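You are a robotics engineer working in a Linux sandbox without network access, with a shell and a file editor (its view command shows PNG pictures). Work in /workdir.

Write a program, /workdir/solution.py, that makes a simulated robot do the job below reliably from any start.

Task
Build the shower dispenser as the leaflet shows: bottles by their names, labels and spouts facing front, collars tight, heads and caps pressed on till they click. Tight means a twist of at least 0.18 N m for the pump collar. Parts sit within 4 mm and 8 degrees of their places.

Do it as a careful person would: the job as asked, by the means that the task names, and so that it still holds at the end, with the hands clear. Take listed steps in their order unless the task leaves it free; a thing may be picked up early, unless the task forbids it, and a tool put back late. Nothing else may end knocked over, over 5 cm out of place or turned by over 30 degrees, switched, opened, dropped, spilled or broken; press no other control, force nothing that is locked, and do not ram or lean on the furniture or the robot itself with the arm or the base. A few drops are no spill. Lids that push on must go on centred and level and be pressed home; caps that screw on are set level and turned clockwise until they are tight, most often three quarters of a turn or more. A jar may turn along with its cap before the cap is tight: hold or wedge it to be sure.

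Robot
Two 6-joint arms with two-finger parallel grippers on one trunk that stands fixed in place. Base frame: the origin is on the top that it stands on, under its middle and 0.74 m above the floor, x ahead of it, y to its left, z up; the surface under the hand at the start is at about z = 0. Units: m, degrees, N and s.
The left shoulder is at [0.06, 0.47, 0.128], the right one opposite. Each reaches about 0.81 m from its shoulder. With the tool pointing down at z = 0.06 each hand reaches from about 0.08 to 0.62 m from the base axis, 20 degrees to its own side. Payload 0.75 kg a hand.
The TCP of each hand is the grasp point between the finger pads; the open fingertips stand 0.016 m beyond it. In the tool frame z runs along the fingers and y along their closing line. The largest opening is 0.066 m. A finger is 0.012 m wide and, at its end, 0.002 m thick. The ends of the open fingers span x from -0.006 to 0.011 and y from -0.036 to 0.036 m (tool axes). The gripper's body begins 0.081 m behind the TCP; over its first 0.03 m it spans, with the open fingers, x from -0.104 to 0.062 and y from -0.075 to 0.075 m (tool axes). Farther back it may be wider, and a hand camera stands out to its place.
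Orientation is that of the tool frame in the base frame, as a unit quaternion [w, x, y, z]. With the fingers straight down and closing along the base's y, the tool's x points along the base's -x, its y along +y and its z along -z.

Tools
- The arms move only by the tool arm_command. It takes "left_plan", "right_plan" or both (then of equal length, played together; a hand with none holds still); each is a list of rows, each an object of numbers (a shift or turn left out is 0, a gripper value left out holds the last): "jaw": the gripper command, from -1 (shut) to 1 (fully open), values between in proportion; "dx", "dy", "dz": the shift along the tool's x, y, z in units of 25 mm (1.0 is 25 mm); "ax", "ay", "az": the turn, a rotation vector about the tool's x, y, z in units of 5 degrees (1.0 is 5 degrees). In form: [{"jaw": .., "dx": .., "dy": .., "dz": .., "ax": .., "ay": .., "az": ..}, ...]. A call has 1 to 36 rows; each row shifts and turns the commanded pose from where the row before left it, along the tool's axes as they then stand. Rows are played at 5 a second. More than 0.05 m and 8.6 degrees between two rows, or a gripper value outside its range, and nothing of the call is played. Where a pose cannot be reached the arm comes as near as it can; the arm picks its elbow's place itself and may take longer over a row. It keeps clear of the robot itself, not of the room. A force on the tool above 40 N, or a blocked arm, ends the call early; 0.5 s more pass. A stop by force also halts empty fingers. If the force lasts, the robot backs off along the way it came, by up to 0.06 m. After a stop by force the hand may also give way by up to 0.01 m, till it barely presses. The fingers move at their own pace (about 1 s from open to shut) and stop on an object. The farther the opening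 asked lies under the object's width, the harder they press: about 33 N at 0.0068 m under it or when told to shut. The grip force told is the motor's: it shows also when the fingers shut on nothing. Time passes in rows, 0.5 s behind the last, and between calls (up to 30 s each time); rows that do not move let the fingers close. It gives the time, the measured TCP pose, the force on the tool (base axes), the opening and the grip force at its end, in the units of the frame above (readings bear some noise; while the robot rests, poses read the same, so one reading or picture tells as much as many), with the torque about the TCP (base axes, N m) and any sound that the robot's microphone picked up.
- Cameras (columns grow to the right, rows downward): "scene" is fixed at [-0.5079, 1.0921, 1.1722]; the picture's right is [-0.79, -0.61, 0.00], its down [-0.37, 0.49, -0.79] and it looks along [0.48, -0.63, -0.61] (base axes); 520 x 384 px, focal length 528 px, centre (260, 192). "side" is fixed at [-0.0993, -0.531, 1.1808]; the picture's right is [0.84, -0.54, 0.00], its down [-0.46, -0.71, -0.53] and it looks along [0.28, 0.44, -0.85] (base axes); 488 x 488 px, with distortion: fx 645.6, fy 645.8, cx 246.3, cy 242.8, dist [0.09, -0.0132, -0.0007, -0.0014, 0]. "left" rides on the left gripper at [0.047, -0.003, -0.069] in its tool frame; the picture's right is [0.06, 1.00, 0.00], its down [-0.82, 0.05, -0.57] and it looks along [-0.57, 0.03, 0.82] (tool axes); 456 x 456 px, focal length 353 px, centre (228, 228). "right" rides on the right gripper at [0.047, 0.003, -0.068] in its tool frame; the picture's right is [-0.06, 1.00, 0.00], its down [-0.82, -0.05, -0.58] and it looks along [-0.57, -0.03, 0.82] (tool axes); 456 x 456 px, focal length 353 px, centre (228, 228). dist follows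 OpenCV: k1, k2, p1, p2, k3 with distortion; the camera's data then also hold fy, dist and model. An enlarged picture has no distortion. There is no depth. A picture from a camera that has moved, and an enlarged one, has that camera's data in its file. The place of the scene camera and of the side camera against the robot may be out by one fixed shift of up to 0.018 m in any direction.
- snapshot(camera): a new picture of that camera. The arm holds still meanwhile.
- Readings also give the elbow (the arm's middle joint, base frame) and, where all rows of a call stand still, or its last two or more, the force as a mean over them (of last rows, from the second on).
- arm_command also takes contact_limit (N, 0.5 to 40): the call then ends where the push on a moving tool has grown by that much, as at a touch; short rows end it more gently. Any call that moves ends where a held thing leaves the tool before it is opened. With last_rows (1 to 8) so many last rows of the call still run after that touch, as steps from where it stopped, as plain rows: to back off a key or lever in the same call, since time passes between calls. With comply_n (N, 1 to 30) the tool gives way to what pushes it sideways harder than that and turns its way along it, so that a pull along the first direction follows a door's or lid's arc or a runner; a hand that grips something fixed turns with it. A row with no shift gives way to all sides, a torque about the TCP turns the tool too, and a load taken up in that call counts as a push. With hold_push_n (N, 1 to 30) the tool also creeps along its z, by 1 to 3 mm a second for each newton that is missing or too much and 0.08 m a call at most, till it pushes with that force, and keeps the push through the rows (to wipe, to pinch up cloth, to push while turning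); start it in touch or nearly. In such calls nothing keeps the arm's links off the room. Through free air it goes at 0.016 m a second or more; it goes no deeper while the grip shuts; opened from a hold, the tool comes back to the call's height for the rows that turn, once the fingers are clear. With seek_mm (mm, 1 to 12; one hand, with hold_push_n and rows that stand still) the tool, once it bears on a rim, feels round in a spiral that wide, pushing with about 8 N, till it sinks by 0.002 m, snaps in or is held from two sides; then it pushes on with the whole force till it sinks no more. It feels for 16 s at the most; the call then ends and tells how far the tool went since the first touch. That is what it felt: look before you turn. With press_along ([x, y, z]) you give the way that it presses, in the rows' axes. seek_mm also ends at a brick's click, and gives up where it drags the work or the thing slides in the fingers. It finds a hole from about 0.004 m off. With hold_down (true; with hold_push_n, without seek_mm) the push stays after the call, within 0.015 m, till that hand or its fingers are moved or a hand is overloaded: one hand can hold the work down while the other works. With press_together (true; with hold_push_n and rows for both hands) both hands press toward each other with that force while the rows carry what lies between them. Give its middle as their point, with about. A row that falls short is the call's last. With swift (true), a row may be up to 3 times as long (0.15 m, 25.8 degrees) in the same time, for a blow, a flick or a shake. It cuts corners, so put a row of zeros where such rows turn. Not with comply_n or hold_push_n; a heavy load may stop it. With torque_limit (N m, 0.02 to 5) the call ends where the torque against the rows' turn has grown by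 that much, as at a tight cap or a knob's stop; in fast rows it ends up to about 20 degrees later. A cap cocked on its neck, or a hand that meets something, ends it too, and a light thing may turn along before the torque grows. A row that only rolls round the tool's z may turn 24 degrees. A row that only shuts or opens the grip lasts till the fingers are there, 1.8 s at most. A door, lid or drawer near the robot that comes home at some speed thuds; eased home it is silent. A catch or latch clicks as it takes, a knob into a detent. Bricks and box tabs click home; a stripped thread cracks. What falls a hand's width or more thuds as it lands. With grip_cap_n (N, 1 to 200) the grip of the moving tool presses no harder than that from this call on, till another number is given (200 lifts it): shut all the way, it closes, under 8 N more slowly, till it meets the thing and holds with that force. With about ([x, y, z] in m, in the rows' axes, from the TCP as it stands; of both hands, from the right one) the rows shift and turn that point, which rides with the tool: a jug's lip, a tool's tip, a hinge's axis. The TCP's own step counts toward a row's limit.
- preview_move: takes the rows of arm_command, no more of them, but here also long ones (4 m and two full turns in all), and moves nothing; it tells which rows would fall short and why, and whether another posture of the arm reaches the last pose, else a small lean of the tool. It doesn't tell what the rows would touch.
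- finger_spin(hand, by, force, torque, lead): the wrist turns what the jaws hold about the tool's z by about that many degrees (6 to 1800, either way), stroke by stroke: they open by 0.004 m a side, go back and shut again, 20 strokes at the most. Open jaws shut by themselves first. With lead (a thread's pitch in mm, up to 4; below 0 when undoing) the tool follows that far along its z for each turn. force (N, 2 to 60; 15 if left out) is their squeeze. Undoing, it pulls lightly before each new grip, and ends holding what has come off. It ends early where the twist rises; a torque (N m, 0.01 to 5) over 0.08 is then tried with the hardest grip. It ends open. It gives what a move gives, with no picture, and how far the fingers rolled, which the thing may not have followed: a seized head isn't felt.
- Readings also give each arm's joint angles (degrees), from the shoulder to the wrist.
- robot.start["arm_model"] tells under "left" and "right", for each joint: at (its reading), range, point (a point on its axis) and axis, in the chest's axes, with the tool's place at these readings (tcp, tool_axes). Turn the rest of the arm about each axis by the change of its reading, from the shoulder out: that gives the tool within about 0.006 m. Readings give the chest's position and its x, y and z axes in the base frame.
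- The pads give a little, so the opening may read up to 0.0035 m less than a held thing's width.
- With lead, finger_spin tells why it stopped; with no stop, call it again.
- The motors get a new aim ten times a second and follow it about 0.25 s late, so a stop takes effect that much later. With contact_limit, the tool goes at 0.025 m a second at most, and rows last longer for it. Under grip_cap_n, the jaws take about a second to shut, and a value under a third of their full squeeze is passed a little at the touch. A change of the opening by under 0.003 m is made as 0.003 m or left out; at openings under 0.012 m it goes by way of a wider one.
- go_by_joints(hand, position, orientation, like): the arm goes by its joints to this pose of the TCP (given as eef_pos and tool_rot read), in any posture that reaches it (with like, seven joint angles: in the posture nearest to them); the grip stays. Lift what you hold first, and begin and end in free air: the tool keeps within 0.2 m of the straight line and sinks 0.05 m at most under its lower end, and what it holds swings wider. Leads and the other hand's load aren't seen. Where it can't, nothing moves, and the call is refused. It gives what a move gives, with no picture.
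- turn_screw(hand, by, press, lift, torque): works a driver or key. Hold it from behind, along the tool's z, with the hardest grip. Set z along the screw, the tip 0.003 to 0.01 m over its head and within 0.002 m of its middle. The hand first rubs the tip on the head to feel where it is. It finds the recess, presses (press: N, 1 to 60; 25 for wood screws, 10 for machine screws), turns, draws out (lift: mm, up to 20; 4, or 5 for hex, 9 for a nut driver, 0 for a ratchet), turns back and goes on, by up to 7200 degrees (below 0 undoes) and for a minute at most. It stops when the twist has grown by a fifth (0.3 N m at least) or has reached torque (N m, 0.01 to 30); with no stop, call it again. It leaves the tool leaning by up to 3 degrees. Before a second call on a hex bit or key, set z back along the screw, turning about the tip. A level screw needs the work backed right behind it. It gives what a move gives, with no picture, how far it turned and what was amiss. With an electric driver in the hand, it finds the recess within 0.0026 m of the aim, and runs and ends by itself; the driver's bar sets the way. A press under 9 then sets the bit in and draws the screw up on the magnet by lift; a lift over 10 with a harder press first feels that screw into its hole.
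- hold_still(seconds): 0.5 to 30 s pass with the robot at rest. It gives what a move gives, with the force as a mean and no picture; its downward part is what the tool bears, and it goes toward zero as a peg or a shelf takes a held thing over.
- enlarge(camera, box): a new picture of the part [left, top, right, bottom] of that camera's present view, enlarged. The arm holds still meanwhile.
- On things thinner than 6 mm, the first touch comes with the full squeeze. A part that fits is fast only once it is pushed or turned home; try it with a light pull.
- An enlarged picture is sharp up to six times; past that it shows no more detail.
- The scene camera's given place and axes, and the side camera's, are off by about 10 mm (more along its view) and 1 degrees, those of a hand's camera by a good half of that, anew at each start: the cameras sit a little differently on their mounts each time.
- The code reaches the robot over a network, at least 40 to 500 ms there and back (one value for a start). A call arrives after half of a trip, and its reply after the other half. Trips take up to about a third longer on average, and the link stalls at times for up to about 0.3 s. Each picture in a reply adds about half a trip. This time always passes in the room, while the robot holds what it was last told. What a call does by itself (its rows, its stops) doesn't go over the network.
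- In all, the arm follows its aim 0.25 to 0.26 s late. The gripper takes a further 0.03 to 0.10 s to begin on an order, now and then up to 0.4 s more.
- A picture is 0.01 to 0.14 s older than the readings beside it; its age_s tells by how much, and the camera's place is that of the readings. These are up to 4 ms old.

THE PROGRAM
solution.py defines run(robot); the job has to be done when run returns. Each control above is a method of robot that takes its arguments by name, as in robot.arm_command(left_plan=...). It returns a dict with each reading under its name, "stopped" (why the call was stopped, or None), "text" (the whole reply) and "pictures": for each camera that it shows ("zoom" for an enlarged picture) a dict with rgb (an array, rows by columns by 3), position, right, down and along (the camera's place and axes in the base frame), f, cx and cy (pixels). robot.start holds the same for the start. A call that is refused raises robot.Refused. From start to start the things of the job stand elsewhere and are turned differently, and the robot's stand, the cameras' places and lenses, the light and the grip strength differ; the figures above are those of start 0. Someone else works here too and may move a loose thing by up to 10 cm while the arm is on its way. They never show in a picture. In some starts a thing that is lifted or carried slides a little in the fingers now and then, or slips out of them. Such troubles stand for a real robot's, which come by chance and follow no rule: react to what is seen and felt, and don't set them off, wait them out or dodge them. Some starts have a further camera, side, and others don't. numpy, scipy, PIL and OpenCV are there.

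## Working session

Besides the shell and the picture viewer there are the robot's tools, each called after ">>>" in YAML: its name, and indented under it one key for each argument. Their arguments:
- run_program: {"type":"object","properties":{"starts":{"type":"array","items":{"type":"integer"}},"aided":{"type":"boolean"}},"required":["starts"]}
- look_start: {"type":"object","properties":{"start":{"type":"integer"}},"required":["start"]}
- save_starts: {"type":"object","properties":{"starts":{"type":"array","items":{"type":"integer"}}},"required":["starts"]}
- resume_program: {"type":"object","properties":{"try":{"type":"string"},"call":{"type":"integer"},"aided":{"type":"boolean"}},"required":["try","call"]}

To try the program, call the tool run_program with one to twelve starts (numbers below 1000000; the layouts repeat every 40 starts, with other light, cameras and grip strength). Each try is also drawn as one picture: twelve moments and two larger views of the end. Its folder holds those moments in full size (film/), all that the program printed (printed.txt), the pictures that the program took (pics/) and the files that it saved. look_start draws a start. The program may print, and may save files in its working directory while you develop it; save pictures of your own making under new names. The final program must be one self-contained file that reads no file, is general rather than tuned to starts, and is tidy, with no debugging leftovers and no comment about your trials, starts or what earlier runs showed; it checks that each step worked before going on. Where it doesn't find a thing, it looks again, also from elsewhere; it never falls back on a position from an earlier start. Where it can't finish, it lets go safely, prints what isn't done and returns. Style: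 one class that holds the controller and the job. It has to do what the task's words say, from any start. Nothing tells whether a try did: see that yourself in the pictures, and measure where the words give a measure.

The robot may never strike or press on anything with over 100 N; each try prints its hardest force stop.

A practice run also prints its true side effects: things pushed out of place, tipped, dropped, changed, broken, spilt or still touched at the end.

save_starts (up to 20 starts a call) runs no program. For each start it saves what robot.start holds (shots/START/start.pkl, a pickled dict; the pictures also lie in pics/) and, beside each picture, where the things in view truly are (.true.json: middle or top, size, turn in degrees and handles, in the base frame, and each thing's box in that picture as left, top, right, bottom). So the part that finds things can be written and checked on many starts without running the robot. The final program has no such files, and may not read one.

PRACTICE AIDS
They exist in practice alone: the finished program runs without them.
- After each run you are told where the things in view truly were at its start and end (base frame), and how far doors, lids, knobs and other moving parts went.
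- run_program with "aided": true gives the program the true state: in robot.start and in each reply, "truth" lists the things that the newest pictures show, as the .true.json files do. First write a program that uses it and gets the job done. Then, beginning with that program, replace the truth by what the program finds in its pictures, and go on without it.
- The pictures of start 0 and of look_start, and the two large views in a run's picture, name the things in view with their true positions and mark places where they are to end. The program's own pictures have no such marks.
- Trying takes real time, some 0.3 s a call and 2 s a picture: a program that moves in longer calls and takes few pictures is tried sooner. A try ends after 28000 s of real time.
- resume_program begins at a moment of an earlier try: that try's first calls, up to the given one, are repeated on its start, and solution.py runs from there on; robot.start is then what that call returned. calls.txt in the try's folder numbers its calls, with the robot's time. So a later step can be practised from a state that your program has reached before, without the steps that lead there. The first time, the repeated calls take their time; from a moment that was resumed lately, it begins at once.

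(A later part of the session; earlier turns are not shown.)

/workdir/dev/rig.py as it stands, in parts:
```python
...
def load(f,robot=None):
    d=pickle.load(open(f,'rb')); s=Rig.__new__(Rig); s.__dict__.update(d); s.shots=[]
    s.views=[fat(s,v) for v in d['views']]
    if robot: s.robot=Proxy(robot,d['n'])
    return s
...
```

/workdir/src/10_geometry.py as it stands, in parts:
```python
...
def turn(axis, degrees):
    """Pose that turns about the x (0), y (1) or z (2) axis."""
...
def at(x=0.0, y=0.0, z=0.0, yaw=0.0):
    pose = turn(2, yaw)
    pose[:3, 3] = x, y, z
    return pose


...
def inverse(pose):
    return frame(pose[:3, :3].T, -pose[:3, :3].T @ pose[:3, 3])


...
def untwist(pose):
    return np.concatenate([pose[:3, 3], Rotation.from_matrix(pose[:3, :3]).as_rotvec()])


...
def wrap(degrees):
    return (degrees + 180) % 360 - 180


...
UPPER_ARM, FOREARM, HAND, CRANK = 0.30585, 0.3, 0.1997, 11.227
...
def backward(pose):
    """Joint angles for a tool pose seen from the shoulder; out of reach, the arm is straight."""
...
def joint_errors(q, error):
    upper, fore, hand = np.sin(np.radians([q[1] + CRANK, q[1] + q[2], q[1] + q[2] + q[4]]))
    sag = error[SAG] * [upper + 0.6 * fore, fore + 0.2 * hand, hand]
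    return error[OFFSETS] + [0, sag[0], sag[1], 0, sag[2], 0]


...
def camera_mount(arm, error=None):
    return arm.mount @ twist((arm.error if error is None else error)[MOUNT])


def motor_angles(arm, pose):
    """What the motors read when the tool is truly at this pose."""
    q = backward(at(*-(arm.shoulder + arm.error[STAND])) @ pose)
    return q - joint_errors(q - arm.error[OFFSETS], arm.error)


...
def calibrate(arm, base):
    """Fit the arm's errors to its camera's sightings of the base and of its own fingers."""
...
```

```bash
cd /workdir; cat src/00_head.py src/10_geometry.py src/20_shapes.py
```

```text
"""Builds the shower dispenser with two arms and their hand cameras."""
import itertools
import math
from types import SimpleNamespace as Record

import cv2
import numpy as np
from numpy.linalg import inv, norm, solve
from scipy.spatial.transform import Rotation


# ---------------------------------------------------------------- geometry


def turn(axis, degrees):
    """Pose that turns about the x (0), y (1) or z (2) axis."""
    c, s = math.cos(math.radians(degrees)), math.sin(math.radians(degrees))
    i, j = (axis + 1) % 3, (axis + 2) % 3
    pose = np.eye(4)
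    pose[i, i], pose[i, j], pose[j, i], pose[j, j] = c, -s, s, c
    return pose


def at(x=0.0, y=0.0, z=0.0, yaw=0.0):
    pose = turn(2, yaw)
    pose[:3, 3] = x, y, z
    return pose


def frame(rotation, position):
    pose = np.eye(4)
    pose[:3, :3], pose[:3, 3] = rotation[:3, :3], position
    return pose


def inverse(pose):
    return frame(pose[:3, :3].T, -pose[:3, :3].T @ pose[:3, 3])


def apply(pose, points):
    return np.asarray(points) @ pose[:3, :3].T + pose[:3, 3]


def twist(x):
    """Pose from a shift and a rotation vector."""
    return frame(cv2.Rodrigues(np.asarray(x[3:], float))[0], x[:3])


def untwist(pose):
    return np.concatenate([pose[:3, 3], Rotation.from_matrix(pose[:3, :3]).as_rotvec()])


def bearing(vector):
    return math.degrees(math.atan2(vector[1], vector[0]))


def wrap(degrees):
    return (degrees + 180) % 360 - 180


def tilt(pose):
    return math.degrees(math.acos(np.clip(pose[2, 2], -1, 1)))


def apart(a, b):
    """Level distance between two poses."""
    return norm(a[:2, 3] - b[:2, 3])


def hand_pose(position, heading, lean=0.0, toward=None):
    """Fingers down, the camera looking along heading, the fingers leant toward a bearing."""
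    toward = heading if toward is None else toward
    return at(*position, toward) @ turn(1, -lean) @ turn(2, heading - toward) @ turn(1, 180)


# -------------------------------------------------------------- kinematics

UPPER_ARM, FOREARM, HAND, CRANK = 0.30585, 0.3, 0.1997, 11.227
LOWEST = np.array([-150, -85, 32, -130, 14, -168])
HIGHEST = np.array([150, 66, 170, 130, 122, 168])

# What an arm's readings leave out: joint offsets (degrees), sag of shoulder, elbow and
# wrist (degrees), the shift of its stand, and the shift and turn of its camera.
OFFSETS, SAG, STAND, MOUNT = slice(0, 6), slice(6, 9), slice(9, 12), slice(12, 18)
ERROR_SPREAD = np.array([5, 1.5, 1.5, 3, 3, 3, 0.5, 0.5, 0.5, 0.05, 0.05, 0.01,
                         0.006, 0.006, 0.012, 0.012, 0.012, 0.012])


def forward(q):
    """Pose of the tool, seen from the shoulder, at these joint angles."""
    upper = turn(2, q[0]) @ turn(1, q[1] + CRANK) @ at(z=UPPER_ARM)
    fore = upper @ turn(1, q[2] - CRANK) @ at(z=FOREARM, yaw=q[3])
    return fore @ turn(1, q[4]) @ at(z=HAND, yaw=q[5])


def backward(pose):
    """Joint angles for a tool pose seen from the shoulder; out of reach, the arm is straight."""
    wrist = pose[:3, 3] - HAND * pose[:3, 2]
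    span = min(norm(wrist), UPPER_ARM + FOREARM - 1e-6)
    bend = math.acos((span**2 - UPPER_ARM**2 - FOREARM**2) / (2 * UPPER_ARM * FOREARM))
    rise = math.acos((span**2 + UPPER_ARM**2 - FOREARM**2) / (2 * UPPER_ARM * span))
    waist = bearing(wrist)
    shoulder = math.degrees(math.atan2(math.hypot(*wrist[:2]), wrist[2]) - rise) - CRANK
    elbow = math.degrees(bend) + CRANK
    rest = (turn(2, waist) @ turn(1, shoulder + elbow))[:3, :3].T @ pose[:3, :3]
    return np.array([waist, shoulder, elbow, bearing(rest[:, 2]), tilt(rest),
                     bearing([-rest[2, 0], rest[2, 1]])])


def joint_errors(q, error):
    upper, fore, hand = np.sin(np.radians([q[1] + CRANK, q[1] + q[2], q[1] + q[2] + q[4]]))
    sag = error[SAG] * [upper + 0.6 * fore, fore + 0.2 * hand, hand]
    return error[OFFSETS] + [0, sag[0], sag[1], 0, sag[2], 0]


def tool_pose(arm, q, error=None):
    """Where the tool truly is when the motors read q."""
    error = arm.error if error is None else error
    return at(*(arm.shoulder + error[STAND])) @ forward(q + joint_errors(q, error))


def camera_mount(arm, error=None):
    return arm.mount @ twist((arm.error if error is None else error)[MOUNT])


def motor_angles(arm, pose):
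    """What the motors read when the tool is truly at this pose."""
    q = backward(at(*-(arm.shoulder + arm.error[STAND])) @ pose)
    return q - joint_errors(q - arm.error[OFFSETS], arm.error)


def within_reach(q):
    return bool((q > LOWEST).all() and (q < HIGHEST).all())


def read_pose(reading, name):
    w, x, y, z = reading[name + "_tool_rot"]
    return frame(Rotation.from_quat([x, y, z, w]).as_matrix(), reading[name + "_eef_pos"])


def jacobian(arm, q, point):
    """Shift (m) and turn (rad) of a point of the tool, in the room, per degree of each joint."""
    here = tool_pose(arm, q) @ at(*point)
    steps = [untwist(inverse(here) @ tool_pose(arm, q + 0.01 * e) @ at(*point)) for e in np.eye(6)]
    return np.kron(np.eye(2), here[:3, :3]) @ np.array(steps).T / 0.01


def calibrate(arm, base):
    """Fit the arm's errors to its camera's sightings of the base and of its own fingers."""
    def misfit(error):
        mount = camera_mount(arm, error)
        rows = []
        for q, seen, weight in arm.sightings:
            camera = mount if q is None else inverse(base) @ tool_pose(arm, q, error) @ mount
            rows.append(weight @ untwist(camera @ seen))
        return np.array(rows)

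    for _ in range(4):
        now = misfit(arm.error)
        trust = 1 / np.sqrt(1 + (now**2).sum(1, keepdims=True) / 25)
        slope = np.array([((misfit(arm.error + 1e-4 * step) - now) * trust).ravel() / 1e-4
                          for step in np.diag(ERROR_SPREAD)]).T
        pull = slope.T @ (now * trust).ravel() + arm.error / ERROR_SPREAD
        arm.error = arm.error - ERROR_SPREAD * solve(slope.T @ slope + np.eye(len(pull)), pull)
    return norm(misfit(arm.error), axis=1)


# ------------------------------------------------------------------ shapes
# A shape has solids (boxes and rods), which hide and obstruct, and edges to look for in
# pictures: rows of a point, its tangent and a sign. With sign 1 the side left of the
# tangent (the inside of a loop seen from above) is the brighter, with -1 the darker.


def line(a, b, count, sign=0):
    a, b = np.array(a, float), np.array(b, float)
    points = a + (b - a) * (np.arange(count)[:, None] + 0.5) / count
    return np.hstack([points, np.tile([*(b - a) / norm(b - a), sign], (count, 1))])


def rectangle(x0, x1, y0, y1, z, along_x, along_y, sign=0):
    corners = [(x0, y0, z), (x1, y0, z), (x1, y1, z), (x0, y1, z), (x0, y0, z)]
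    return np.vstack([line(corners[i], corners[i + 1], along_y if i % 2 else along_x, sign)
                      for i in range(4)])


def ring(x, y, z, radius, count, sign=0):
    angle = np.arange(count) * 2 * np.pi / count
    c, s, one = np.cos(angle), np.sin(angle), np.ones(count)
    return np.c_[x + radius * c, y + radius * s, z * one, -s, c, 0 * one, sign * one]


def box(x0, x1, y0, y1, z0, z1):
    return np.array([[x0, y0, z0], [x1, y1, z1]])


def rod(a, b, radius, count=0, sign=0):
    """A cylinder from a to b, with so many points on either side of its outline."""
    return np.array(a, float), np.array(b, float), radius, count, sign


def shape(edges=(), boxes=(), rods=()):
    return Record(edges=np.vstack([np.zeros((0, 7)), *edges]), boxes=list(boxes), rods=list(rods))


def outline(form, eye):
    """All edges of a shape as seen from eye, hidden or not."""
    edges = [form.edges]
    for a, b, radius, count, sign in form.rods:
        if count:
            axis = (b - a) / norm(b - a)
            toward = eye - a - axis * ((eye - a) @ axis)
            near = min(radius / norm(toward), 1)
            toward /= norm(toward)
            aside = math.sqrt(1 - near**2) * np.cross(axis, toward)
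            right, left = radius * (near * toward + aside), radius * (near * toward - aside)
            edges += [line(a + right, b + right, count, sign), line(b + left, a + left, count, sign)]
    return np.vstack(edges)


def hidden(form, eye, points, margin):
    """Which points the shape, grown by margin, hides from eye."""
    rays = points - eye + 1e-10
    result = np.zeros(len(points), bool)
    for low, high in form.boxes:
        t0, t1 = (low - margin - eye) / rays, (high + margin - eye) / rays
        result |= np.minimum(t0, t1).max(1).clip(0) < np.maximum(t0, t1).min(1).clip(None, 1)
    for a, b, radius, _, _ in form.rods:
        axis = (b - a) / norm(b - a)
        rise, height = rays @ axis, (eye - a) @ axis
        across, offset = rays - rise[:, None] * axis, eye - a - height * axis
        square, dot = (across**2).sum(1), across @ offset
        root = np.sqrt((dot**2 - square * (offset @ offset - (radius + margin) ** 2)).clip(0))
        t0, t1 = (-margin - height) / rise, (norm(b - a) + margin - height) / rise
        enter = np.maximum((-dot - root) / square, np.minimum(t0, t1)).clip(0)
        result |= enter < np.minimum((root - dot) / square, np.maximum(t0, t1)).clip(None, 1)
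    return result


def distance(form, points):
    """How far each point lies outside the shape's solids."""
    result = np.full(len(points), np.inf)
    beyond = [np.maximum(low - points, points - high) for low, high in form.boxes]
    for a, b, radius, _, _ in form.rods:
        axis, offset = (b - a) / norm(b - a), points - (a + b) / 2
        height = offset @ axis
        across = norm(offset - height[:, None] * axis, axis=1)
        beyond.append(np.stack([across - radius, abs(height) - norm(b - a) / 2], 1))
    for gaps in beyond:
        result = np.minimum(result, norm(gaps.clip(0), axis=1) + gaps.max(1).clip(None, 0))
    return result


# The base's frame lies on the table under the middle pocket, x to the back, y to the left.
DECK, KERB, RIM, SHOULDER, PIN = 0.021, 0.027, 0.034, 0.11, 0.1286
PITCH, POST, TROUGH = 0.072, 0.113, -0.056
BASE = shape(
    [rectangle(-0.0777, 0.0376, -0.1247, 0.1247, DECK, 20, 40),
     *[line((0.0376, y, 0.003), (-0.0777, y, 0.003), 10) for y in (-0.1247, 0.1247)],
     rectangle(-0.074, -0.038, -0.1, 0.1, KERB, 4, 16, 1),
     *[rectangle(-0.028, 0.028, y - 0.028, y + 0.028, RIM, 8, 8, 1) for y in (-PITCH, 0, PITCH)],
     *[ring(0, y, z, r, 10) for y in (-POST, POST) for z, r in ((SHOULDER, 0.0058), (PIN, 0.0034))]],
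    [box(-0.0777, 0.0376, -0.1247, 0.1247, 0.003, DECK), box(-0.074, -0.038, -0.1, 0.1, DECK, KERB),
     *[box(-0.028, 0.028, y - 0.028, y + 0.028, DECK, RIM) for y in (-PITCH, 0, PITCH)]],
    [*[rod((0, y, DECK), (0, y, SHOULDER), 0.0058, 16) for y in (-POST, POST)],
     *[rod((0, y, SHOULDER), (0, y, PIN), 0.0034, 6) for y in (-POST, POST)]])

# Corners of a finger (tool x, outward from its pad, tool z): at its tip and at its root.
FINGER_TIP = np.array([[-0.0011, -0.0001, 0.0163], [0.0085, -0.0001, 0.0163],
                       [0.0085, 0.002, 0.0163], [-0.0011, 0.002, 0.0163]])
FINGER_ROOT = np.array([[-0.0183, 0.0047, -0.03], [0.0177, 0.0047, -0.03],
                        [0.0177, 0.0225, -0.03], [-0.0183, 0.0225, -0.03]])


def finger_corners(opening, side):
    return [(corners + [0, opening / 2, 0]) * [1, side, 1] for corners in (FINGER_TIP, FINGER_ROOT)]


def finger_shape(opening):
    edges = []
    for side in (1, -1):
        tip, root = finger_corners(opening, side)
        for a, b, count in ((root[2], tip[2], 30), (tip[1], tip[0], 10), (tip[0], root[0], 30)):
            edges.append(line(a, b, count, -side))
    return shape(edges)
```

```bash
cd /workdir; cat src/22_parts.py src/30_vision.py
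```

```text
# Parts stand upright in their frames, turned as they are to end: labels and spouts toward -x.


def bottle_shape():
    half, corner, top = 0.023, 0.007, 0.085
    flat = half - corner
    corners = list(itertools.product((-flat, flat), repeat=2))
    sides = [line(*apply(turn(2, yaw), [(half, -flat, z), (half, flat, z)]), 8)
             for yaw in (0, 90, 180, 270) for z in (0.001, top)]
    rounds = [ring(x, y, z, corner, 12) for x, y in corners for z in (0.001, top)]
    rounds = [edge[(abs(edge[:, :2]) > flat + 0.001).all(1)] for edge in rounds]
    return shape([*sides, *rounds, ring(0, 0, 0.112, 0.0097, 20), ring(0, 0, 0.112, 0.011, 20)],
                 [box(-half, half, -flat, flat, 0.001, top), box(-flat, flat, -half, half, 0.001, top)],
                 [rod((0, 0, top), (0, 0, 0.09), 0.012), rod((0, 0, 0.09), (0, 0, 0.108), 0.012, 6),
                  rod((0, 0, 0.108), (0, 0, 0.112), 0.011),
                  *[rod((x, y, 0.001), (x, y, top), corner, 14) for x, y in corners]])


BOTTLE = bottle_shape()
GRID = shape([rectangle(-0.013, 0.013, -0.095, 0.095, z, 6, 24, 1) for z in (0.0005, 0.0135)]
             + [line((x, y - 0.001, 0.014), (x, y + 0.001, 0.014), 1, -np.sign(x))
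                for x in (-0.009, 0.009) for y in np.arange(-0.084, 0.085, 0.008)],
             [box(-0.013, 0.013, -0.095, 0.095, 0.0005, 0.0135)])
BAR = shape([rectangle(-0.02, 0.02, -0.124, 0.124, 0.008, 8, 50)]
            + [ring(0, y, 0.008, 0.0135, 24) for y in (-PITCH, 0, PITCH)]
            + [ring(0, y, 0.008, 0.0042, 10) for y in (-POST, POST)],
            [box(-0.02, 0.02, -0.124, 0.124, 0, 0.008)])
CAP = shape([ring(0, 0, 0, 0.009, 20), ring(0, 0, 0.014, 0.009, 20), ring(0, 0, 0.016, 0.007, 16)],
            rods=[rod((0, 0, 0), (0, 0, 0.014), 0.009, 4), rod((0, 0, 0.014), (0, 0, 0.016), 0.007)])
FLANGE = 0.097
PUMP = shape([ring(0, 0, FLANGE, 0.0115, 24, -1), ring(0, 0, FLANGE + 0.002, 0.0115, 24, -1),
              ring(0, 0, 0.117, 0.003, 10, 1), ring(0, 0, 0.1257, 0.003, 10, 1)],
             rods=[rod((0, 0, 0), (0, 0, FLANGE), 0.002, 16),
                   rod((0, 0, FLANGE), (0, 0, FLANGE + 0.002), 0.0115),
                   rod((0, 0, FLANGE + 0.002), (0, 0, 0.116), 0.006, 6, -1),
                   rod((0, 0, 0.117), (0, 0, 0.1257), 0.003, 5, 1)])
COLLAR = shape([ring(0, 0, 0.016, 0.015, 24), ring(0, 0, 0.016, 0.0067, 24, -1)],
               rods=[rod((0, 0, 0), (0, 0, 0.016), 0.016)])
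HEAD = shape([ring(0, 0, 0, 0.0105, 20, -1), ring(0, 0, 0.015, 0.0105, 20, -1),
              ring(0, 0, 0.018, 0.009, 20),
              *[rectangle(-0.0395, -0.011, -0.0037, 0.0037, z, 10, 3, -1) for z in (0.0115, 0.017)]],
             [box(-0.0395, -0.01, -0.0037, 0.0037, 0.0115, 0.017)],
             [rod((0, 0, 0), (0, 0, 0.015), 0.0105, 4, -1), rod((0, 0, 0.015), (0, 0, 0.018), 0.009)])
RACK_TOP, RACK_PITCH = 0.108, 0.05
RACK = shape([rectangle(-0.04, 0.04, -0.085, 0.085, z, 8, 16) for z in (0, 0.006)]
             + [rectangle(-0.025, 0.025, -0.085, 0.085, RACK_TOP, 8, 24)]
             + [line((x, y, 0.006), (x, y, RACK_TOP), 10) for x in (-0.025, 0.025) for y in (-0.085, 0.085)],
             [box(-0.04, 0.04, -0.085, 0.085, 0, 0.006), box(-0.025, 0.025, -0.085, 0.085, 0.006, RACK_TOP)])
LEAFLET_LEAN = turn(1, 28)
LEAFLET = shape([line((0, -0.21, 0), (0, 0.21, 0), 40),
                 *[line((0, y, 0), (0, y, 0.297), 30) for y in (-0.21, 0.21)]],
                [box(0, 0.02, -0.21, 0.21, 0, 0.3)])
MAST = shape(rods=[rod((0, 0, 0), (0, 0, 0.052), 0.048), rod((0, 0, 0.052), (0, 0, 0.125), 0.04),
                   rod((-0.012, 0, 0.125), (-0.16, 0, 0.57), 0.02)])

# ------------------------------------------------------------------ vision

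TABLE_COLOUR = np.array([125, 155, 178], np.float32)


def camera_frame(picture):
    u, _, v = np.linalg.svd(np.c_[picture["right"], picture["down"], picture["along"]])
    return frame(u @ v, picture["position"])


def make_view(arm, picture, opening):
    """A hand camera's picture, with the motor angles and finger opening that go with it."""
    smooth = cv2.GaussianBlur(np.asarray(picture["rgb"], np.float32), (0, 0), 0.7)
    q = backward(at(*-arm.shoulder) @ camera_frame(picture) @ inverse(arm.mount))
    return place_view(Record(arm=arm, q=q, opening=opening, rgb=smooth, tone=np.log(smooth + 40),
                             f=picture["f"], centre=np.array([picture["cx"], picture["cy"]]) - 0.5,
                             colours=None))


def place_view(view):
    """Bring the view's pose, and the part of it that the fingers leave free, up to date."""
    mount = camera_mount(view.arm)
    view.pose = tool_pose(view.arm, view.q) @ mount
    view.free = np.ones(view.rgb.shape[:2], np.uint8)
    for side in (1, -1):
        tip, root = finger_corners(view.opening, side)
        corners = pixels(view, apply(inverse(mount), np.vstack([tip, tip + 1.3 * (root - tip)])))
        cv2.fillConvexPoly(view.free, cv2.convexHull(corners.round().astype(np.int32)), 0)
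    view.free = cv2.erode(view.free, np.ones((9, 9), np.uint8), borderValue=0)
    return view


def pixels(view, points):
    """Picture coordinates of points given in the camera's frame."""
    return points[..., :2] / np.maximum(points[..., 2:], 1e-3) * view.f + view.centre


def sample(image, where, method=cv2.INTER_LINEAR):
    where = where.astype(np.float32)
    return cv2.remap(image, where[..., 0], where[..., 1], method)


def visible_edges(view, form, pose, others=()):
    """Edge points of a shape that the view shows, with their pixels, normals and signs."""
    relative = inverse(view.pose) @ pose
    eye = inverse(relative)[:3, 3]
    edges = outline(form, eye)
    points = edges[:, :3]
    where = pixels(view, apply(relative, points))
    tangent = pixels(view, apply(relative, points + 1e-4 * edges[:, 3:6])) - where
    normal = tangent[:, ::-1] * [1, -1] / (norm(tangent, axis=1, keepdims=True) + 1e-12)
    keep = (sample(view.free, where[None], cv2.INTER_NEAREST)[0] > 0)
    keep &= ~hidden(form, eye, points, -0.0001)
    for other, place in others:
        into = inverse(place) @ pose
        keep &= ~hidden(other, apply(into, eye), apply(into, points), 0.0005)
    return Record(index=np.flatnonzero(keep), points=points[keep], where=where[keep],
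                  normal=normal[keep], sign=edges[keep, 6])


def nearest_edges(view, edges, reach):
    """For each edge point, how far along its normal the picture has an edge, and how clear a one."""
    steps = np.arange(-reach - 1, reach + 1.01, 0.5)
    across = edges.where[:, None] + edges.normal[:, None] * steps[:, None]
    along = edges.normal[:, None, ::-1] * [1, -1]
    profile = sum(sample(view.tone, across + k * along, cv2.INTER_CUBIC) for k in (-1.5, 0, 1.5)) / 3
    change = profile[:, 2:] - profile[:, :-2]
    inside = ((across > 3) & (across < np.array(view.free.shape[::-1]) - 4)).all(2)[:, 1:-1]
    strength = norm(change, axis=2) * (change.sum(2) * edges.sign[:, None] >= 0) * inside
    before, here, after = strength[:, :-2], strength[:, 1:-1], strength[:, 2:]
    score = (here >= before) * (here > after) * here * np.exp(-0.5 * (steps[2:-2] / reach) ** 2)
    best = np.arange(len(score)), score.argmax(1)
    shift = 0.25 * (before - after)[best] / np.minimum((before - 2 * here + after)[best], -1e-6)
    found = score[best] > 0
    return (steps[2:-2][best[1]] + shift) * found, np.minimum(here[best] / 0.08, 1) * found


def fit(views, form, pose, spread, reaches=(6, 4, 3, 2, 2), others=(), prior=None):
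    """Move a shape until its edges lie on those in the views.

    spread is how far it may leave its prior pose along (m) and about (degrees) its own axes.
    The result's quality is the share of its visible edge points that were found.
    """
    prior = pose if prior is None else prior
    stiffness = np.diag(1 / (np.r_[spread[:3], np.radians(spread[3:])] + 1e-6) ** 2)
    result = Record(pose=pose, quality=0.0, count=0, information=np.zeros((6, 6)))
    for reach in reaches:
        rows = [np.zeros((0, 8))]
        for view in views:
            edges = visible_edges(view, form, pose, others)
            if len(edges.points):
                relative = inverse(view.pose) @ pose
                seen = apply(relative, edges.points)
                depth = -(edges.normal * seen[:, :2]).sum(1) / seen[:, 2]
                shift = np.c_[edges.normal, depth] * view.f / seen[:, 2:] @ relative[:3, :3]
                rows.append(np.column_stack([shift, np.cross(edges.points, shift),
                                             *nearest_edges(view, edges, reach)]))
        rows = np.vstack(rows)
        if len(rows) < 8:
            return result
        slope, gap, clear = rows[:, :6], rows[:, 6], rows[:, 7]
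        away, step = untwist(inverse(prior) @ pose), np.zeros(6)
        for scale in (1, 0.6, 0.4, 0.3, 0.3):
            weighted = slope.T * clear / (1 + ((gap - slope @ step) / (scale * reach)) ** 2) ** 2
            step = solve(weighted @ slope + stiffness, weighted @ gap - stiffness @ away)
        pose = pose @ twist(step)
        result = Record(pose=pose, quality=np.mean(clear * (abs(gap - slope @ step) < 0.4 * reach)),
                        count=len(rows), information=weighted @ slope)
    return result


def edge_maps(view):
    """How much of an edge the picture has at each pixel, for twelve directions."""
    gx = cv2.Sobel(view.tone, cv2.CV_32F, 1, 0, scale=1 / 8)
    gy = cv2.Sobel(view.tone, cv2.CV_32F, 0, 1, scale=1 / 8)
    xx, xy, yy = (gx * gx).sum(2), (gx * gy).sum(2), (gy * gy).sum(2)
    direction = 0.5 * np.arctan2(2 * xy, xx - yy)
    strength = (xx + yy) / (xx + yy + 0.06**2) * view.free
    return [cv2.GaussianBlur(strength * (np.cos(direction - k * np.pi / 12) ** 12 - 0.25), (0, 0), 1.5)
            for k in range(12)]


def slide(view, form, poses, reach, others=()):
    """Shift each pose across the picture to where its edges match best; the best come first."""
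    maps = [np.pad(layer, reach) for layer in edge_maps(view)]
    size, scored = 2 * reach + 1, []
    for pose in poses:
        edges = visible_edges(view, form, pose, others)
        if len(edges.points) >= 8:
            layers = (np.arctan2(*edges.normal.T[::-1]) * 12 / np.pi).round().astype(int) % 12
            score = sum(maps[k][y:y + size, x:x + size]
                        for (x, y), k in zip(edges.where.round().astype(int), layers))
            down, right = np.array(np.unravel_index(score.argmax(), score.shape)) - reach
            depth = apply(inverse(view.pose) @ pose, edges.points)[:, 2].mean()
            shift = view.pose[:3, :2] @ [right, down] * depth / view.f
            scored.append((score.max(), at(*shift) @ pose))
    return [pose for _, pose in sorted(scored, key=lambda item: -item[0])]


def table_colour(view):
    """The colour of the bare table in a view; it tells the view's light."""
    colours = view.rgb[::4, ::4][view.free[::4, ::4] > 0] + 1
    red, green, blue = colours.T
    bluish = colours[(blue > 1.15 * red) & (green > 1.05 * red) & (blue > 0.98 * green) & (green > 50)]
    return np.median(bluish, 0) if len(bluish) > 600 else TABLE_COLOUR


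def sighting(q, view, found, slack=0.0003):
    """A fitted pose in the camera's frame, with its weight."""
    spread = 4 * inv(found.information + np.diag([1e2] * 3 + [1.0] * 3))
    spread += np.diag(np.repeat([slack, 4 * slack], 3) ** 2)
    return q, inverse(view.pose) @ found.pose, np.linalg.cholesky(inv(spread)).T


def sight_fingers(arm, views):
    """Find the camera's place on the hand from the fingers, which stay sharp in the mean picture."""
    mean = np.mean([view.rgb for view in views], 0)
    view = Record(tone=np.log(mean + 200) * 3, free=np.pad(np.ones_like(views[0].free)[8:, 8:], 4),
                  f=views[0].f, centre=views[0].centre, pose=arm.mount)
    form = finger_shape(views[0].opening)
    found = max((fit([view], form, at(*arm.mount[:3, 2] * farther), (0.01,) * 3 + (0.3,) * 3,
                     (50, 30, 15, 8, 4, 3), prior=np.eye(4))
                 for farther in np.arange(-0.03, 0.031, 0.01)), key=lambda f: f.quality * f.count)
    return sighting(None, view, found, 0.0005)


def sight_base(view, guess, rough):
    """Fit the base freely in one view."""
    starts = [guess]
    if rough:
        toward = (guess[:3, 3] - view.pose[:3, 3]) / norm(guess[:3, 3] - view.pose[:3, 3])
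        starts = slide(view, BASE, [at(*toward * nearer) @ guess @ turn(2, yaw)
                                    for yaw in np.arange(-6, 7, 2)
                                    for nearer in np.arange(-0.03, 0.031, 0.01)], 24)[:6]
    return max((fit([view], BASE, start, (0.03,) * 3 + (6,) * 3, (6, 6, 4, 4, 3, 2, 2))
                for start in starts or [guess]), key=lambda found: found.quality)


def spot_base(views):
    """Where the dark grey base is, roughly, and the view that shows it best."""
    xs, ys = np.arange(0.1, 0.45, 0.004), np.arange(-0.35, 0.35, 0.004)
    grid = np.stack([*np.meshgrid(xs, ys, indexing="ij"), np.full((len(xs), len(ys)), 0.02)], -1)
    best = []
    for view in views:
        tone = np.log((view.rgb + 5) / (table_colour(view) + 5))
        warmth = tone[..., 0] - tone[..., 2]
        grey = ((warmth > 0.17) & (warmth < 0.8) & (tone[..., 1] < -0.3)).astype(np.float32)
        above = sample((grey - 0.5) * view.free, pixels(view, apply(inverse(view.pose), grid)))
        score = cv2.blur(above, (62, 29)) - 0.78 * cv2.blur(above, (72, 39))
        x, y, _ = grid[np.unravel_index(score.argmax(), score.shape)]
        best.append((score.max(), at(x + 0.02, y), view))
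    return max(best, key=lambda item: item[0])[1:]
```

```bash
cd /workdir; cat src/35_motion.py src/40_job.py dev/rig.py dev/build.py dev/pf.py dev/tr.py
```

```text
# ------------------------------------------------------------------ motion

OPEN = 0.066
FRICTION = np.array([0.12, 0.7, 0.3, 0.07, 0.17, 0.1])  # degrees that each joint trails its command


def make_arm(name, start):
    side = 1 if name == "left" else -1
    pose = read_pose(start, name)
    arm = Record(name=name, side=side, shoulder=np.array([0.06, 0.47 * side, 0.128]),
                 mount=inverse(pose) @ camera_frame(start["pictures"][name]), error=np.zeros(18),
                 sightings=[], direction=np.zeros(6), bias=np.zeros(6), opening=OPEN, held=None)
    arm.q = arm.command = backward(at(*-arm.shoulder) @ pose)
    return arm


def outlook(arm, inward, radius, height, lean=0.0):
    """Posture with the arm swung inward by so many degrees and the hand looking outward."""
    swing = -arm.side * inward
    return backward(turn(2, swing) @ hand_pose((radius, 0, height - arm.shoulder[2]), 0, lean))


def straight(arm, start, end):
    """Postures that take the tool along a line."""
    step = untwist(inverse(start) @ end)
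    count = 2 + int(norm(step[:3]) / 0.02)
    return [motor_angles(arm, start @ twist(step * t)) for t in np.linspace(0, 1, count)[1:]]


def paced(way, speed):
    """One posture per row along a way, easing in and out."""
    way = np.array(way)
    steps = np.diff(way, axis=0)
    effort = []
    for q, step in zip(way, steps):
        rates = [untwist(inverse(forward(q + t * step)) @ forward(q + (t + 0.01) * step)) * 100
                 for t in (0, 0.5, 1)]
        effort.append(max(max(norm(rate[:3]) * 5 / speed, norm(rate[3:]) / 0.11) for rate in rates))
    marks = np.cumsum([0] + effort)
    count = int(marks[-1]) + 2
    pace = np.r_[0.5, np.ones(count - 2), 0.5]
    return np.array([np.interp(np.cumsum(pace) * marks[-1] / pace.sum(), marks, joint)
                     for joint in way.T]).T


def row(start, end):
    step = untwist(inverse(forward(start)) @ forward(end))
    values = np.r_[step[:3] / 0.025, np.degrees(step[3:]) / 5]
    return dict(zip(("dx", "dy", "dz", "ax", "ay", "az"), values.tolist()))


def gaze(arm, target, roll, lean, distance, lowest, aim=27):
    """A posture from which the camera sees target, aim degrees off the line of the fingers."""
    toward = bearing(target - arm.shoulder)
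    sight = arm.mount[:3, 3] + distance * turn(1, -aim)[:3, 2]
    for more in range(0, 70, 3):
        pose = hand_pose(target, toward + roll, lean + more, toward) @ at(*-sight)
        pose[2, 3] = max(pose[2, 3], lowest)
        if within_reach(motor_angles(arm, pose)):
            return motor_angles(arm, pose)
    return None


class Builder:
    def __init__(self, robot):
        self.robot = robot
        self.reading = robot.start
        self.arms = [make_arm(name, robot.start) for name in ("left", "right")]
        self.base = np.eye(4)
        self.views = []

    def send(self, arm, rows, **options):
        for first in range(0, len(rows), 36):
            plan = {arm.name + "_plan": rows[first:first + 36]}
            self.note(self.robot.arm_command(**plan, **options))
            if self.reading["stopped"]:
                print("stopped:", self.reading["stopped"])
                arm.command = arm.q
                return False
        return True

    def note(self, reading):
        self.reading = reading
        for arm in self.arms:
            arm.q = backward(at(*-arm.shoulder) @ read_pose(reading, arm.name))
            arm.opening = reading[arm.name + "_gripper_width"]

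    def follow(self, arm, way, speed=0.17, rest=1, learn=True, **options):
        rows, last = [], arm.q
        for q in paced([arm.q, *way], speed):
            moved = abs(q - last) > 0.03
            arm.direction = np.where(moved, np.sign(q - last), arm.direction)
            last = np.where(moved, q, last)
            command = q + arm.bias + arm.direction * FRICTION
            rows.append(row(arm.command, command))
            arm.command = command
        done = self.send(arm, rows + [{"dz": 0.0}] * rest, **options)
        if done and learn:
            arm.bias = arm.command - arm.q - arm.direction * FRICTION
        return done

    def set_jaw(self, arm, opening, **options):
        self.send(arm, [{"jaw": float(np.clip(2 * opening / OPEN - 1, -1, 1))}], **options)

    def look(self, arm):
        picture = self.robot.snapshot(camera=arm.name)["pictures"][arm.name]
        return make_view(arm, picture, arm.opening)

    def look_from(self, arm, postures):
        views = []
        for q in postures:
            if q is not None:
                self.follow(arm, [q])
                views.append(self.look(arm))
        return views

    def survey(self, arm):
        views = self.look_from(arm, [outlook(arm, inward, 0.17, 0.3, -8) for inward in (-12, 25, 62, 100)]
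                               + [outlook(arm, inward, 0.33, 0.3) for inward in (85, 65)])
        arm.sightings = [sight_fingers(arm, views)]
        calibrate(arm, self.base)
        guess, view = spot_base([place_view(view) for view in views[-2:]])
        if arm is self.arms[0]:
            self.base = guess
        target = guess[:3, 3] + [-0.02, 0, 0.02]
        close = self.look_from(arm, [
            gaze(arm, target, arm.side * roll, lean, distance, 0.2)
            for roll, lean, distance in ((150, 20, 0.33), (80, 10, 0.33), (0, 0, 0.31),
                                         (0, 25, 0.4), (-80, 10, 0.33), (-155, 35, 0.36))])
        for rough, batch in ((True, [view] + close), (False, views + close)):
            fits = [sight_base(view, spot_base([view])[0] if rough else self.base, rough) for view in batch]
            arm.sightings[1:] = [sighting(view.q, view, found) for view, found in zip(batch, fits)
                                 if found.quality > 0.55 and found.count > 130]
            calibrate(arm, self.base)
            if arm is self.arms[0]:
                self.base = at(*-arm.error[STAND][:2]) @ self.base
            misfit = calibrate(arm, self.base)
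            print(arm.name, np.round([f.quality for f in fits], 2), misfit.round(1))
            for view in views + close:
                place_view(view)
        self.views += views + close
        self.views += self.look_from(arm, [outlook(arm, inward, 0.31, 0.3) for inward in (42, 20, -2)])
        self.park(arm)

    def park(self, arm):
        self.follow(arm, [outlook(arm, 15, 0.2, 0.28)], rest=0)

    def prepare(self):
        self.park(self.arms[1])
        for arm in self.arms:
            self.survey(arm)
        shift = np.mean([arm.error[STAND] for arm in self.arms], 0) * [1, 1, 0]
        self.base = at(*-shift) @ self.base
        for arm in self.arms:
            calibrate(arm, self.base)
        for view in self.views:
            place_view(view)
"""development harness: call counting, checkpoints, logging"""
import pickle, sys, os, glob, time
import build; build.build()
from core import *
import core
np.set_printoptions(precision=4,suppress=True,linewidth=220)
U=np.array([1e3]*3+[57.3]*3)
class Proxy:
    def __init__(s,robot,n=0): s.r=robot; s.n=n; s.start=robot.start; s.Refused=robot.Refused; s.truth=robot.start.get('truth'); s.log=[]
    def __getattr__(s,k):
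        f=getattr(s.r,k)
        def g(**kw):
            r=f(**kw); s.n+=1
            if r.get('truth'): s.truth=r['truth']
            if r.get('pictures'): s.pic=list(r['pictures'].values())[0]
            return r
        return g
def slim(v): return dict(arm=v.arm.name,pic=v.pic,opening=v.opening,tag=getattr(v,'tag',''),truth=v.truth,n=v.n)
def fat(job,d):
    v=make_view([a for a in job.arms if a.name==d['arm']][0],d['pic'],d['opening']); v.pic=d['pic']; v.tag=d['tag']; v.truth=d['truth']; v.n=d['n']; return v
class Rig(Builder):
    tag=''
    def __init__(s,robot):
        super().__init__(Proxy(robot)); s.shots=[]
    def keep(s,v):
        v.pic=s.robot.pic; v.tag=s.tag; v.truth=s.robot.truth; v.n=s.robot.n; s.shots.append(slim(v)); return v
    def look(s,arm): return s.keep(super().look(arm))
    def zoom(s,arm,box):
        s.robot.enlarge(camera=arm.name,box=[int(b) for b in box]); return s.keep(make_view(arm,s.robot.pic,arm.opening))
    def save(s,name):
        d={k:v for k,v in s.__dict__.items() if k not in('robot','views','shots')}; d['views']=[slim(v) for v in s.views]; d['n']=s.robot.n
        d['reading']={k:v for k,v in s.reading.items() if k!='pictures'}
        pickle.dump(d,open(name+'.ck','wb')); print('CHECKPOINT',name,'call',s.robot.n,'t',s.reading['time'])
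    def dump(s): pickle.dump(s.shots,open('shots.pkl','wb')); s.save('end')
    def tool(s,arm): return tool_pose(arm,arm.q)
    def show(s,arm,tag='',goal=None):
        r=s.reading; h=arm.name; T=s.tool(arm)
        e=(T[:3,3]*1e3).round(1) if goal is None else np.r_[(T[:3,3]-goal[:3,3])*1e3,untwist(T@inverse(goal))[3:]*57.3].round(1)
        extra={k:v for k,v in r.items() if not k.startswith(('left_','right_','chest')) and k not in('text','time','truth','pictures') and v and 'joints allow' not in k and not k.startswith('stop')}
        print(tag,'#%d'%s.robot.n,e,'F',r[h+'_ft_force'],r[h+'_ft_torque'],'w',r[h+'_gripper_width'],r[h+'_gripper_force'],extra or '')
def load(f,robot=None):
    d=pickle.load(open(f,'rb')); s=Rig.__new__(Rig); s.__dict__.update(d); s.shots=[]
    s.views=[fat(s,v) for v in d['views']]
    if robot: s.robot=Proxy(robot,d['n'])
    return s
def shots(job,run): return [fat(job,d) for d in pickle.load(open(run+'/shots.pkl','rb'))]
def draw(v,sh,M,z=2,im=None,col=(0,255,0),others=(),gamma=1):
    if im is None: im=cv2.resize((255*(v.pic['rgb'][...,::-1]/255.)**gamma).astype(np.uint8),None,fx=z,fy=z,interpolation=cv2.INTER_CUBIC)
    if sh is not None:
        for p in visible_edges(v,sh,M,others).where: cv2.circle(im,tuple(np.round(((p+.5)*z-.5)*16).astype(int).tolist()),14,col,-1,cv2.LINE_AA,4)
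    return im
def sheet(ims,cols,f='/workdir/view/a.png'):
    ims=list(ims)
    while len(ims)%cols: ims.append(0*ims[0])
    cv2.imwrite(f,np.vstack([np.hstack(ims[i:i+cols]) for i in range(0,len(ims),cols)]))
import glob
def text(): return ''.join(open(f).read() for f in sorted(glob.glob('/workdir/src/*.py')))
def build(): open('/workdir/dev/core.py','w').write(text())
if __name__=='__main__': build()
from rig import *
from scipy.optimize import least_squares
def pfit(V,mk,p,pose,reaches=(12,8,5,3,3),yaw=True,freez=False):
    x=np.r_[np.zeros(4),p]; P=lambda x:pose@at(x[0]*1e-3,x[1]*1e-3,x[3]*1e-3*freez,x[2]*yaw)
    for reach in reaches:
        obs=[]
        for v in V:
            e=visible_edges(v,mk(*x[4:]*1e-3),P(x))
            if len(e.points)==0: continue
            g,c=nearest_edges(v,e,reach if v.f>500 else max(2,reach/2)); obs.append((v,e.index,e.where+e.normal*g[:,None],e.normal,c))
        def res(x):
            f=mk(*x[4:]*1e-3); R=[]
            for v,ix,uv,n,c in obs:
                rel=inverse(v.pose)@P(x); r=((pixels(v,apply(rel,outline(f,inverse(rel)[:3,3])[ix,:3]))-uv)*n).sum(1); s=reach*.3
                R.append(np.sign(r)*s*np.sqrt(np.log1p((r/s)**2))*np.sqrt(c))
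            return np.r_[np.concatenate(R),(x[4:]-p)*.1,x[:4]*.001]
        x=least_squares(res,x,max_nfev=10,diff_step=None).x
    print(x[4:].round(2),(P(x)[:3,3]*1e3).round(1),round(bearing(P(x)[:,0]),1)); return mk(*x[4:]*1e-3),P(x)
def seed(v,u,z,yaw=0):
    d=v.pose[:3,:3]@np.r_[(np.array(u)-v.centre)/v.f,1]; p=v.pose[:3,3]+d*(z-v.pose[2,3])/d[2]; return at(p[0],p[1],0,yaw)
from rig import *
import truth
FORM={'grid':(GRID,90),'bar':(BAR,90),'bottle':(BOTTLE,90),'cap':(CAP,0),'pump':(PUMP,90),'collar':(COLLAR,0),'head':(HEAD,90)}
def true_parts(j,s):
    T={(t['name'],tuple(t['centre'])):t for t in truth.things(s%40)}; out=[]
    for t in T.values():
        k=t['name'].split()[-1]
        if k in FORM:
            c=t['centre']; out.append((t['name'].split()[0] if k=='bottle' else k,FORM[k][0],at(c[0],c[1],.011*(k=='pump'),t['yaw']+FORM[k][1])))
    return out
RUNS=sorted(glob.glob('/workdir/runs/012_*'),key=lambda r:int(r.split('start')[1]))
```

View /workdir/start0/pics/000_side.png

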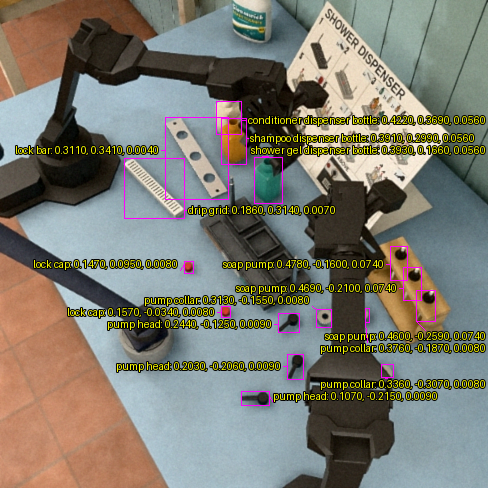

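```bash
cd /workdir; cat dev/truth.py dev/e4.py dev/c14.py; ls runs; ls view | head -50
```

```text
import json,glob,numpy as np
def things(s):
    out={}
    for f in glob.glob(f'/workdir/shots/{s}/pics/*.true.json'):
        for t in json.load(open(f))['things']:
            if 'size' in t: out[(t['name'],tuple(t['centre']))]=t
    return list(out.values())
if __name__=='__main__':
    import collections
    D=collections.defaultdict(list)
    for s in range(40):
        T=things(s)
        if len(T)!=16: print(s,len(T))
        for t in T: D[t['name']].append(t['centre']+t['size']+[t['yaw'],t['tilt']])
    np.set_printoptions(precision=3,suppress=True,linewidth=200)
    for k,v in D.items():
        v=np.array(v); print(k,len(v),'\n  ',v.min(0),'\n  ',v.max(0))
        if 'bottle' in k or 'bar' in k or 'grid' in k or 'head' in k or k=='soap pump': print('   yaw',np.sort(v[:,6]).astype(int))
    import cv2
    im=np.full((1400,1900,3),255,np.uint8)
    def P(x,y): return (int(1150-y*1700),int(1250-x*1700))
    for g in np.arange(-0.6,0.71,0.1):
        cv2.line(im,P(g,-.6),P(g,.7),(220,220,220)); cv2.line(im,P(-.1,g),P(.7,g),(220,220,220))
        cv2.putText(im,'%.1f'%g,P(-0.05,g),0,.5,(0,0,0)); cv2.putText(im,'%.1f'%g,P(g,.66),0,.5,(0,0,0))
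    col={'lock bar':(128,128,128),'drip grid':(255,0,255),'shampoo dispenser bottle':(0,140,255),'conditioner dispenser bottle':(180,180,0),'shower gel dispenser bottle':(0,160,0),'soap pump':(0,80,120),'pump collar':(255,0,0),'pump head':(0,0,0),'lock cap':(0,0,255)}
    for k,v in D.items():
        for r in v:
            if k in('lock bar','drip grid'):
                a=np.radians(r[6]);d=np.array([np.cos(a),np.sin(a)])*r[3]/2
                cv2.line(im,P(r[0]-d[0],r[1]-d[1]),P(r[0]+d[0],r[1]+d[1]),col[k],1)
            cv2.circle(im,P(r[0],r[1]),6,col.get(k,(0,255,255)),-1)
    cv2.imwrite('view/lay.png',cv2.resize(im,None,fx=.7,fy=.7,interpolation=cv2.INTER_AREA))
from rig import *
def run(robot):
    j=Rig(robot); j.prepare(); j.save('cal'); print(j.base[:3,3],[a.error[STAND] for a in j.arms])
from pf import *
if not os.path.exists('S13.pkl'):
    run='../runs/013_start1'; j=load(run+'/end.ck'); A=shots(j,run)+j.views; B=j.base@at(z=-.005)
    pickle.dump((j.base,[(arm,[sighting(v.q,v,f) for v,f in[(v,sight_base(v,B,False)) for v in A if v.arm is arm] if f.quality>.65 and f.count>130]) for arm in j.arms]),open('S13.pkl','wb'))
base,D=pickle.load(open('S13.pkl','rb')); arm,S=D[0]
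def torques(q,c):
    F=turn(1,q[1]+q[2]); G=F@turn(2,q[3]); H=G@turn(1,q[4])@turn(2,q[5]); com=H[:3,:3]@[c,0,1]
    return np.array([-np.cross(a,com)[2] for a in(F[:3,2],G[:3,1],H[:3,2])])
def play(c,t0):
    def f(q,e,g):
        q=q+joint_errors(q,e); t=torques(q,c); q[3:]+=g[:3]*t+g[3:6]*np.tanh(t/t0); return forward(q)
    return f,6
def lin(q,e,g):
    d=joint_errors(q,e); T=forward(q); s=untwist(inverse(T)@forward(q+d)); l=untwist(inverse(T)@forward(q+d*1e-3))*1e3
    return T@twist(l+(s-l)*(1+np.repeat(g[:2],3)))
def scale(q,e,g):
    T=forward(q); s=untwist(inverse(T)@forward(q+joint_errors(q,e))); s[:3]*=1+g[0]; return T@twist(s)
def cart(q,e,g):
    T=forward(q+joint_errors(q,e)); return frame(twist(np.r_[0,0,0,g[:3]*.05])@T,T[:3,3])
def harm(k): return (lambda q,e,g:forward(q+joint_errors(q,e)+g[:6]*np.sin(np.radians(k*q))+g[6:]*np.cos(np.radians(k*q)))),12
def coup(q,e,g): return forward(q+joint_errors(q,e)+g.reshape(6,6)@np.radians(q-[-75,0,90,0,70,0]))
H={'lin':(lin,2),'scale':(scale,1),'cart':(cart,3),'h1':harm(1),'h2':harm(2),'h3':harm(3),'coup':(coup,36),**{f'play{c},{t}':play(c,t) for c in(-.15,0,.15) for t in(.03,.2)}}
for name,(f,n) in H.items():
    def res(x):
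        e=x[:18]*ERROR_SPREAD; m=camera_mount(arm,e); _,s0,W0=arm.sightings[0]; O=inverse(base)@at(*(arm.shoulder+e[STAND]))
        return np.r_[np.concatenate([W@untwist(O@f(q,e,x[18:])@m@s) for q,s,W in S]),W0@untwist(m@s0),x]
    o=least_squares(res,np.r_[arm.error/ERROR_SPREAD,np.zeros(n)],max_nfev=8); e=o.x[:18]*ERROR_SPREAD; print(name,round(o.cost,1),o.x[18:30].round(2),e[:9].round(2),(e[STAND]*1e3).round(0))
002_start1
004_start1
005_start1
006_start8
007_start8
007_start9
008_start1
008_start16
008_start2
008_start23
008_start30
008_start7
009_start1
010_start1
011_start1
012_start0
012_start10
012_start11
012_start12
012_start13
012_start14
012_start15
012_start3
012_start4
012_start5
012_start6
012_start9
013_start1
a.png
lay.png
scene_0.png
scene_18.png
scene_27.png
scene_36.png
scene_9.png
top0.png
top20.png
```

```bash
cd /workdir; python3 - <<'E'
import re
p='src/10_geometry.py'; s=open(p).read()
s=s.replace('''# What an arm's readings leave out: joint offsets (degrees), sag of shoulder, elbow and
# wrist (degrees), the shift of its stand, and the shift and turn of its camera.
OFFSETS, SAG, STAND, MOUNT = slice(0, 6), slice(6, 9), slice(9, 12), slice(12, 18)
ERROR_SPREAD = np.array([5, 1.5, 1.5, 3, 3, 3, 0.5, 0.5, 0.5, 0.05, 0.05, 0.01,
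                         0.006, 0.006, 0.012, 0.012, 0.012, 0.012])


def forward(q):
    """Pose of the tool, seen from the shoulder, at these joint angles."""
    upper = turn(2, q[0]) @ turn(1, q[1] + CRANK) @ at(z=UPPER_ARM)
    fore = upper @ turn(1, q[2] - CRANK) @ at(z=FOREARM, yaw=q[3])
''','''# What an arm's readings leave out: joint offsets, sag of shoulder, elbow and wrist, the shift
# of its stand, the shift and turn of its camera, the slant of its stand and the skew of its elbow.
OFFSETS, SAG, STAND, MOUNT = slice(0, 6), slice(6, 9), slice(9, 12), slice(12, 18)
SLANT_X, SLANT_Y, SKEW = 18, 19, 20
ERROR_SPREAD = np.array([5, 1.5, 1.5, 3, 3, 3, 0.5, 0.5, 0.5, 0.05, 0.05, 0.01,
                         0.006, 0.006, 0.012, 0.012, 0.012, 0.012, 0.2, 0.2, 0.2])


def elbow_pose(q):
    return turn(2, q[0]) @ turn(1, q[1] + CRANK) @ at(z=UPPER_ARM)


def forward(q, skew=0.0):
    """Pose of the tool, seen from the shoulder, at these joint angles."""
    fore = elbow_pose(q) @ turn(0, skew) @ turn(1, q[2] - CRANK) @ at(z=FOREARM, yaw=q[3])
''')
s=s.replace('''def tool_pose(arm, q, error=None):''','''def stand_pose(arm, error):
    return at(*(arm.shoulder + error[STAND])) @ turn(0, error[SLANT_X]) @ turn(1, error[SLANT_Y])


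def tool_pose(arm, q, error=None):''')
s=s.replace('''at(*(arm.shoulder + error[STAND])) @ forward(q + joint_errors(q, error))''','''stand_pose(arm, error) @ forward(q + joint_errors(q, error), error[SKEW])''')
s=s.replace('''    q = backward(at(*-(arm.shoulder + arm.error[STAND])) @ pose)
''','''    q = backward(inverse(stand_pose(arm, arm.error)) @ pose)
    q = q - wrap(backward(forward(q, arm.error[SKEW])) - q)
''')
open(p,'w').write(s)
p='src/35_motion.py'; s=open(p).read()
s=s.replace('error=np.zeros(18)','error=0 * ERROR_SPREAD').replace('[0.12, 0.7, 0.3, 0.07, 0.17, 0.1]','[0.18, 0.7, 0.3, 0.07, 0.17, 0.1]')
open(p,'w').write(s)
E
cd dev; cat > c15.py <<'E'
from pf import *
base,D=pickle.load(open('S13.pkl','rb'))
for arm,S in D:
    arm.error=np.r_[arm.error,0,0,0]; s0=arm.sightings[0]; B=base@at(z=-.005)
    for name,use in(('all',S),('survey',S[-8:])):
      for sp in(1e-3,.2,.4):
        core.ERROR_SPREAD[18:]=sp; arm.error[18:]=0
        arm.sightings=[s0]+use; m=calibrate(arm,B); m=calibrate(arm,B)
        E=np.array([untwist(inverse(B@at(z=.08))@tool_pose(arm,q)@camera_mount(arm)@s@at(z=.08))*U for q,s,W in S])
        print(arm.name,name,len(use),sp,round((m**2).sum()/2),arm.error[18:].round(2),np.sqrt((E**2).mean(0)).round(2),abs(E).max(0).round(2))
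    q=S[3][0]; print(motor_angles(arm,tool_pose(arm,q))-q)
E
python3 c15.py
```

```text
left all 46 0.001 209 [-0.  0. -0.] [0.75 0.67 0.46 0.17 0.24 0.08] [3.03 2.41 1.68 0.55 0.74 0.23]
left all 46 0.2 74 [ 0.01  0.46 -0.2 ] [0.37 0.54 0.47 0.08 0.08 0.09] [1.73 2.06 1.36 0.25 0.22 0.33]
left all 46 0.4 73 [ 0.15  0.53 -0.2 ] [0.37 0.53 0.47 0.08 0.08 0.09] [1.71 2.02 1.36 0.24 0.21 0.33]
left survey 8 0.001 12 [-0.  0. -0.] [1.26 0.8  0.84 0.2  0.18 0.14] [5.24 2.72 3.76 0.62 0.38 0.47]
left survey 8 0.2 5 [-0.07  0.3  -0.1 ] [0.68 0.66 0.63 0.14 0.09 0.09] [3.29 2.38 2.93 0.47 0.27 0.27]
left survey 8 0.4 4 [-0.05  0.43 -0.11] [0.62 0.63 0.6  0.13 0.08 0.09] [3.04 2.33 2.75 0.44 0.22 0.25]
[ 0.     -0.     -0.0001  0.     -0.      0.    ]
right all 46 0.001 21 [-0. -0. -0.] [0.19 0.16 0.36 0.08 0.11 0.06] [0.52 0.46 1.31 0.28 0.28 0.14]
right all 46 0.2 14 [ 0.01 -0.18 -0.03] [0.16 0.15 0.32 0.08 0.07 0.05] [0.53 0.38 1.2  0.31 0.18 0.14]
right all 46 0.4 14 [ 0.03 -0.2  -0.03] [0.16 0.15 0.32 0.08 0.07 0.05] [0.54 0.37 1.2  0.31 0.16 0.14]
right survey 8 0.001 6 [-0. -0. -0.] [0.23 0.17 0.36 0.08 0.1  0.07] [0.49 0.49 1.24 0.28 0.27 0.16]
right survey 8 0.2 4 [-0.09 -0.09 -0.09] [0.19 0.2  0.34 0.08 0.07 0.07] [0.49 0.59 1.15 0.29 0.22 0.16]
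right survey 8 0.4 4 [-0.12 -0.1  -0.1 ] [0.2  0.21 0.34 0.08 0.08 0.07] [0.48 0.61 1.12 0.29 0.22 0.16]
[ 0.     -0.0002  0.     -0.      0.0003 -0.    ]
```

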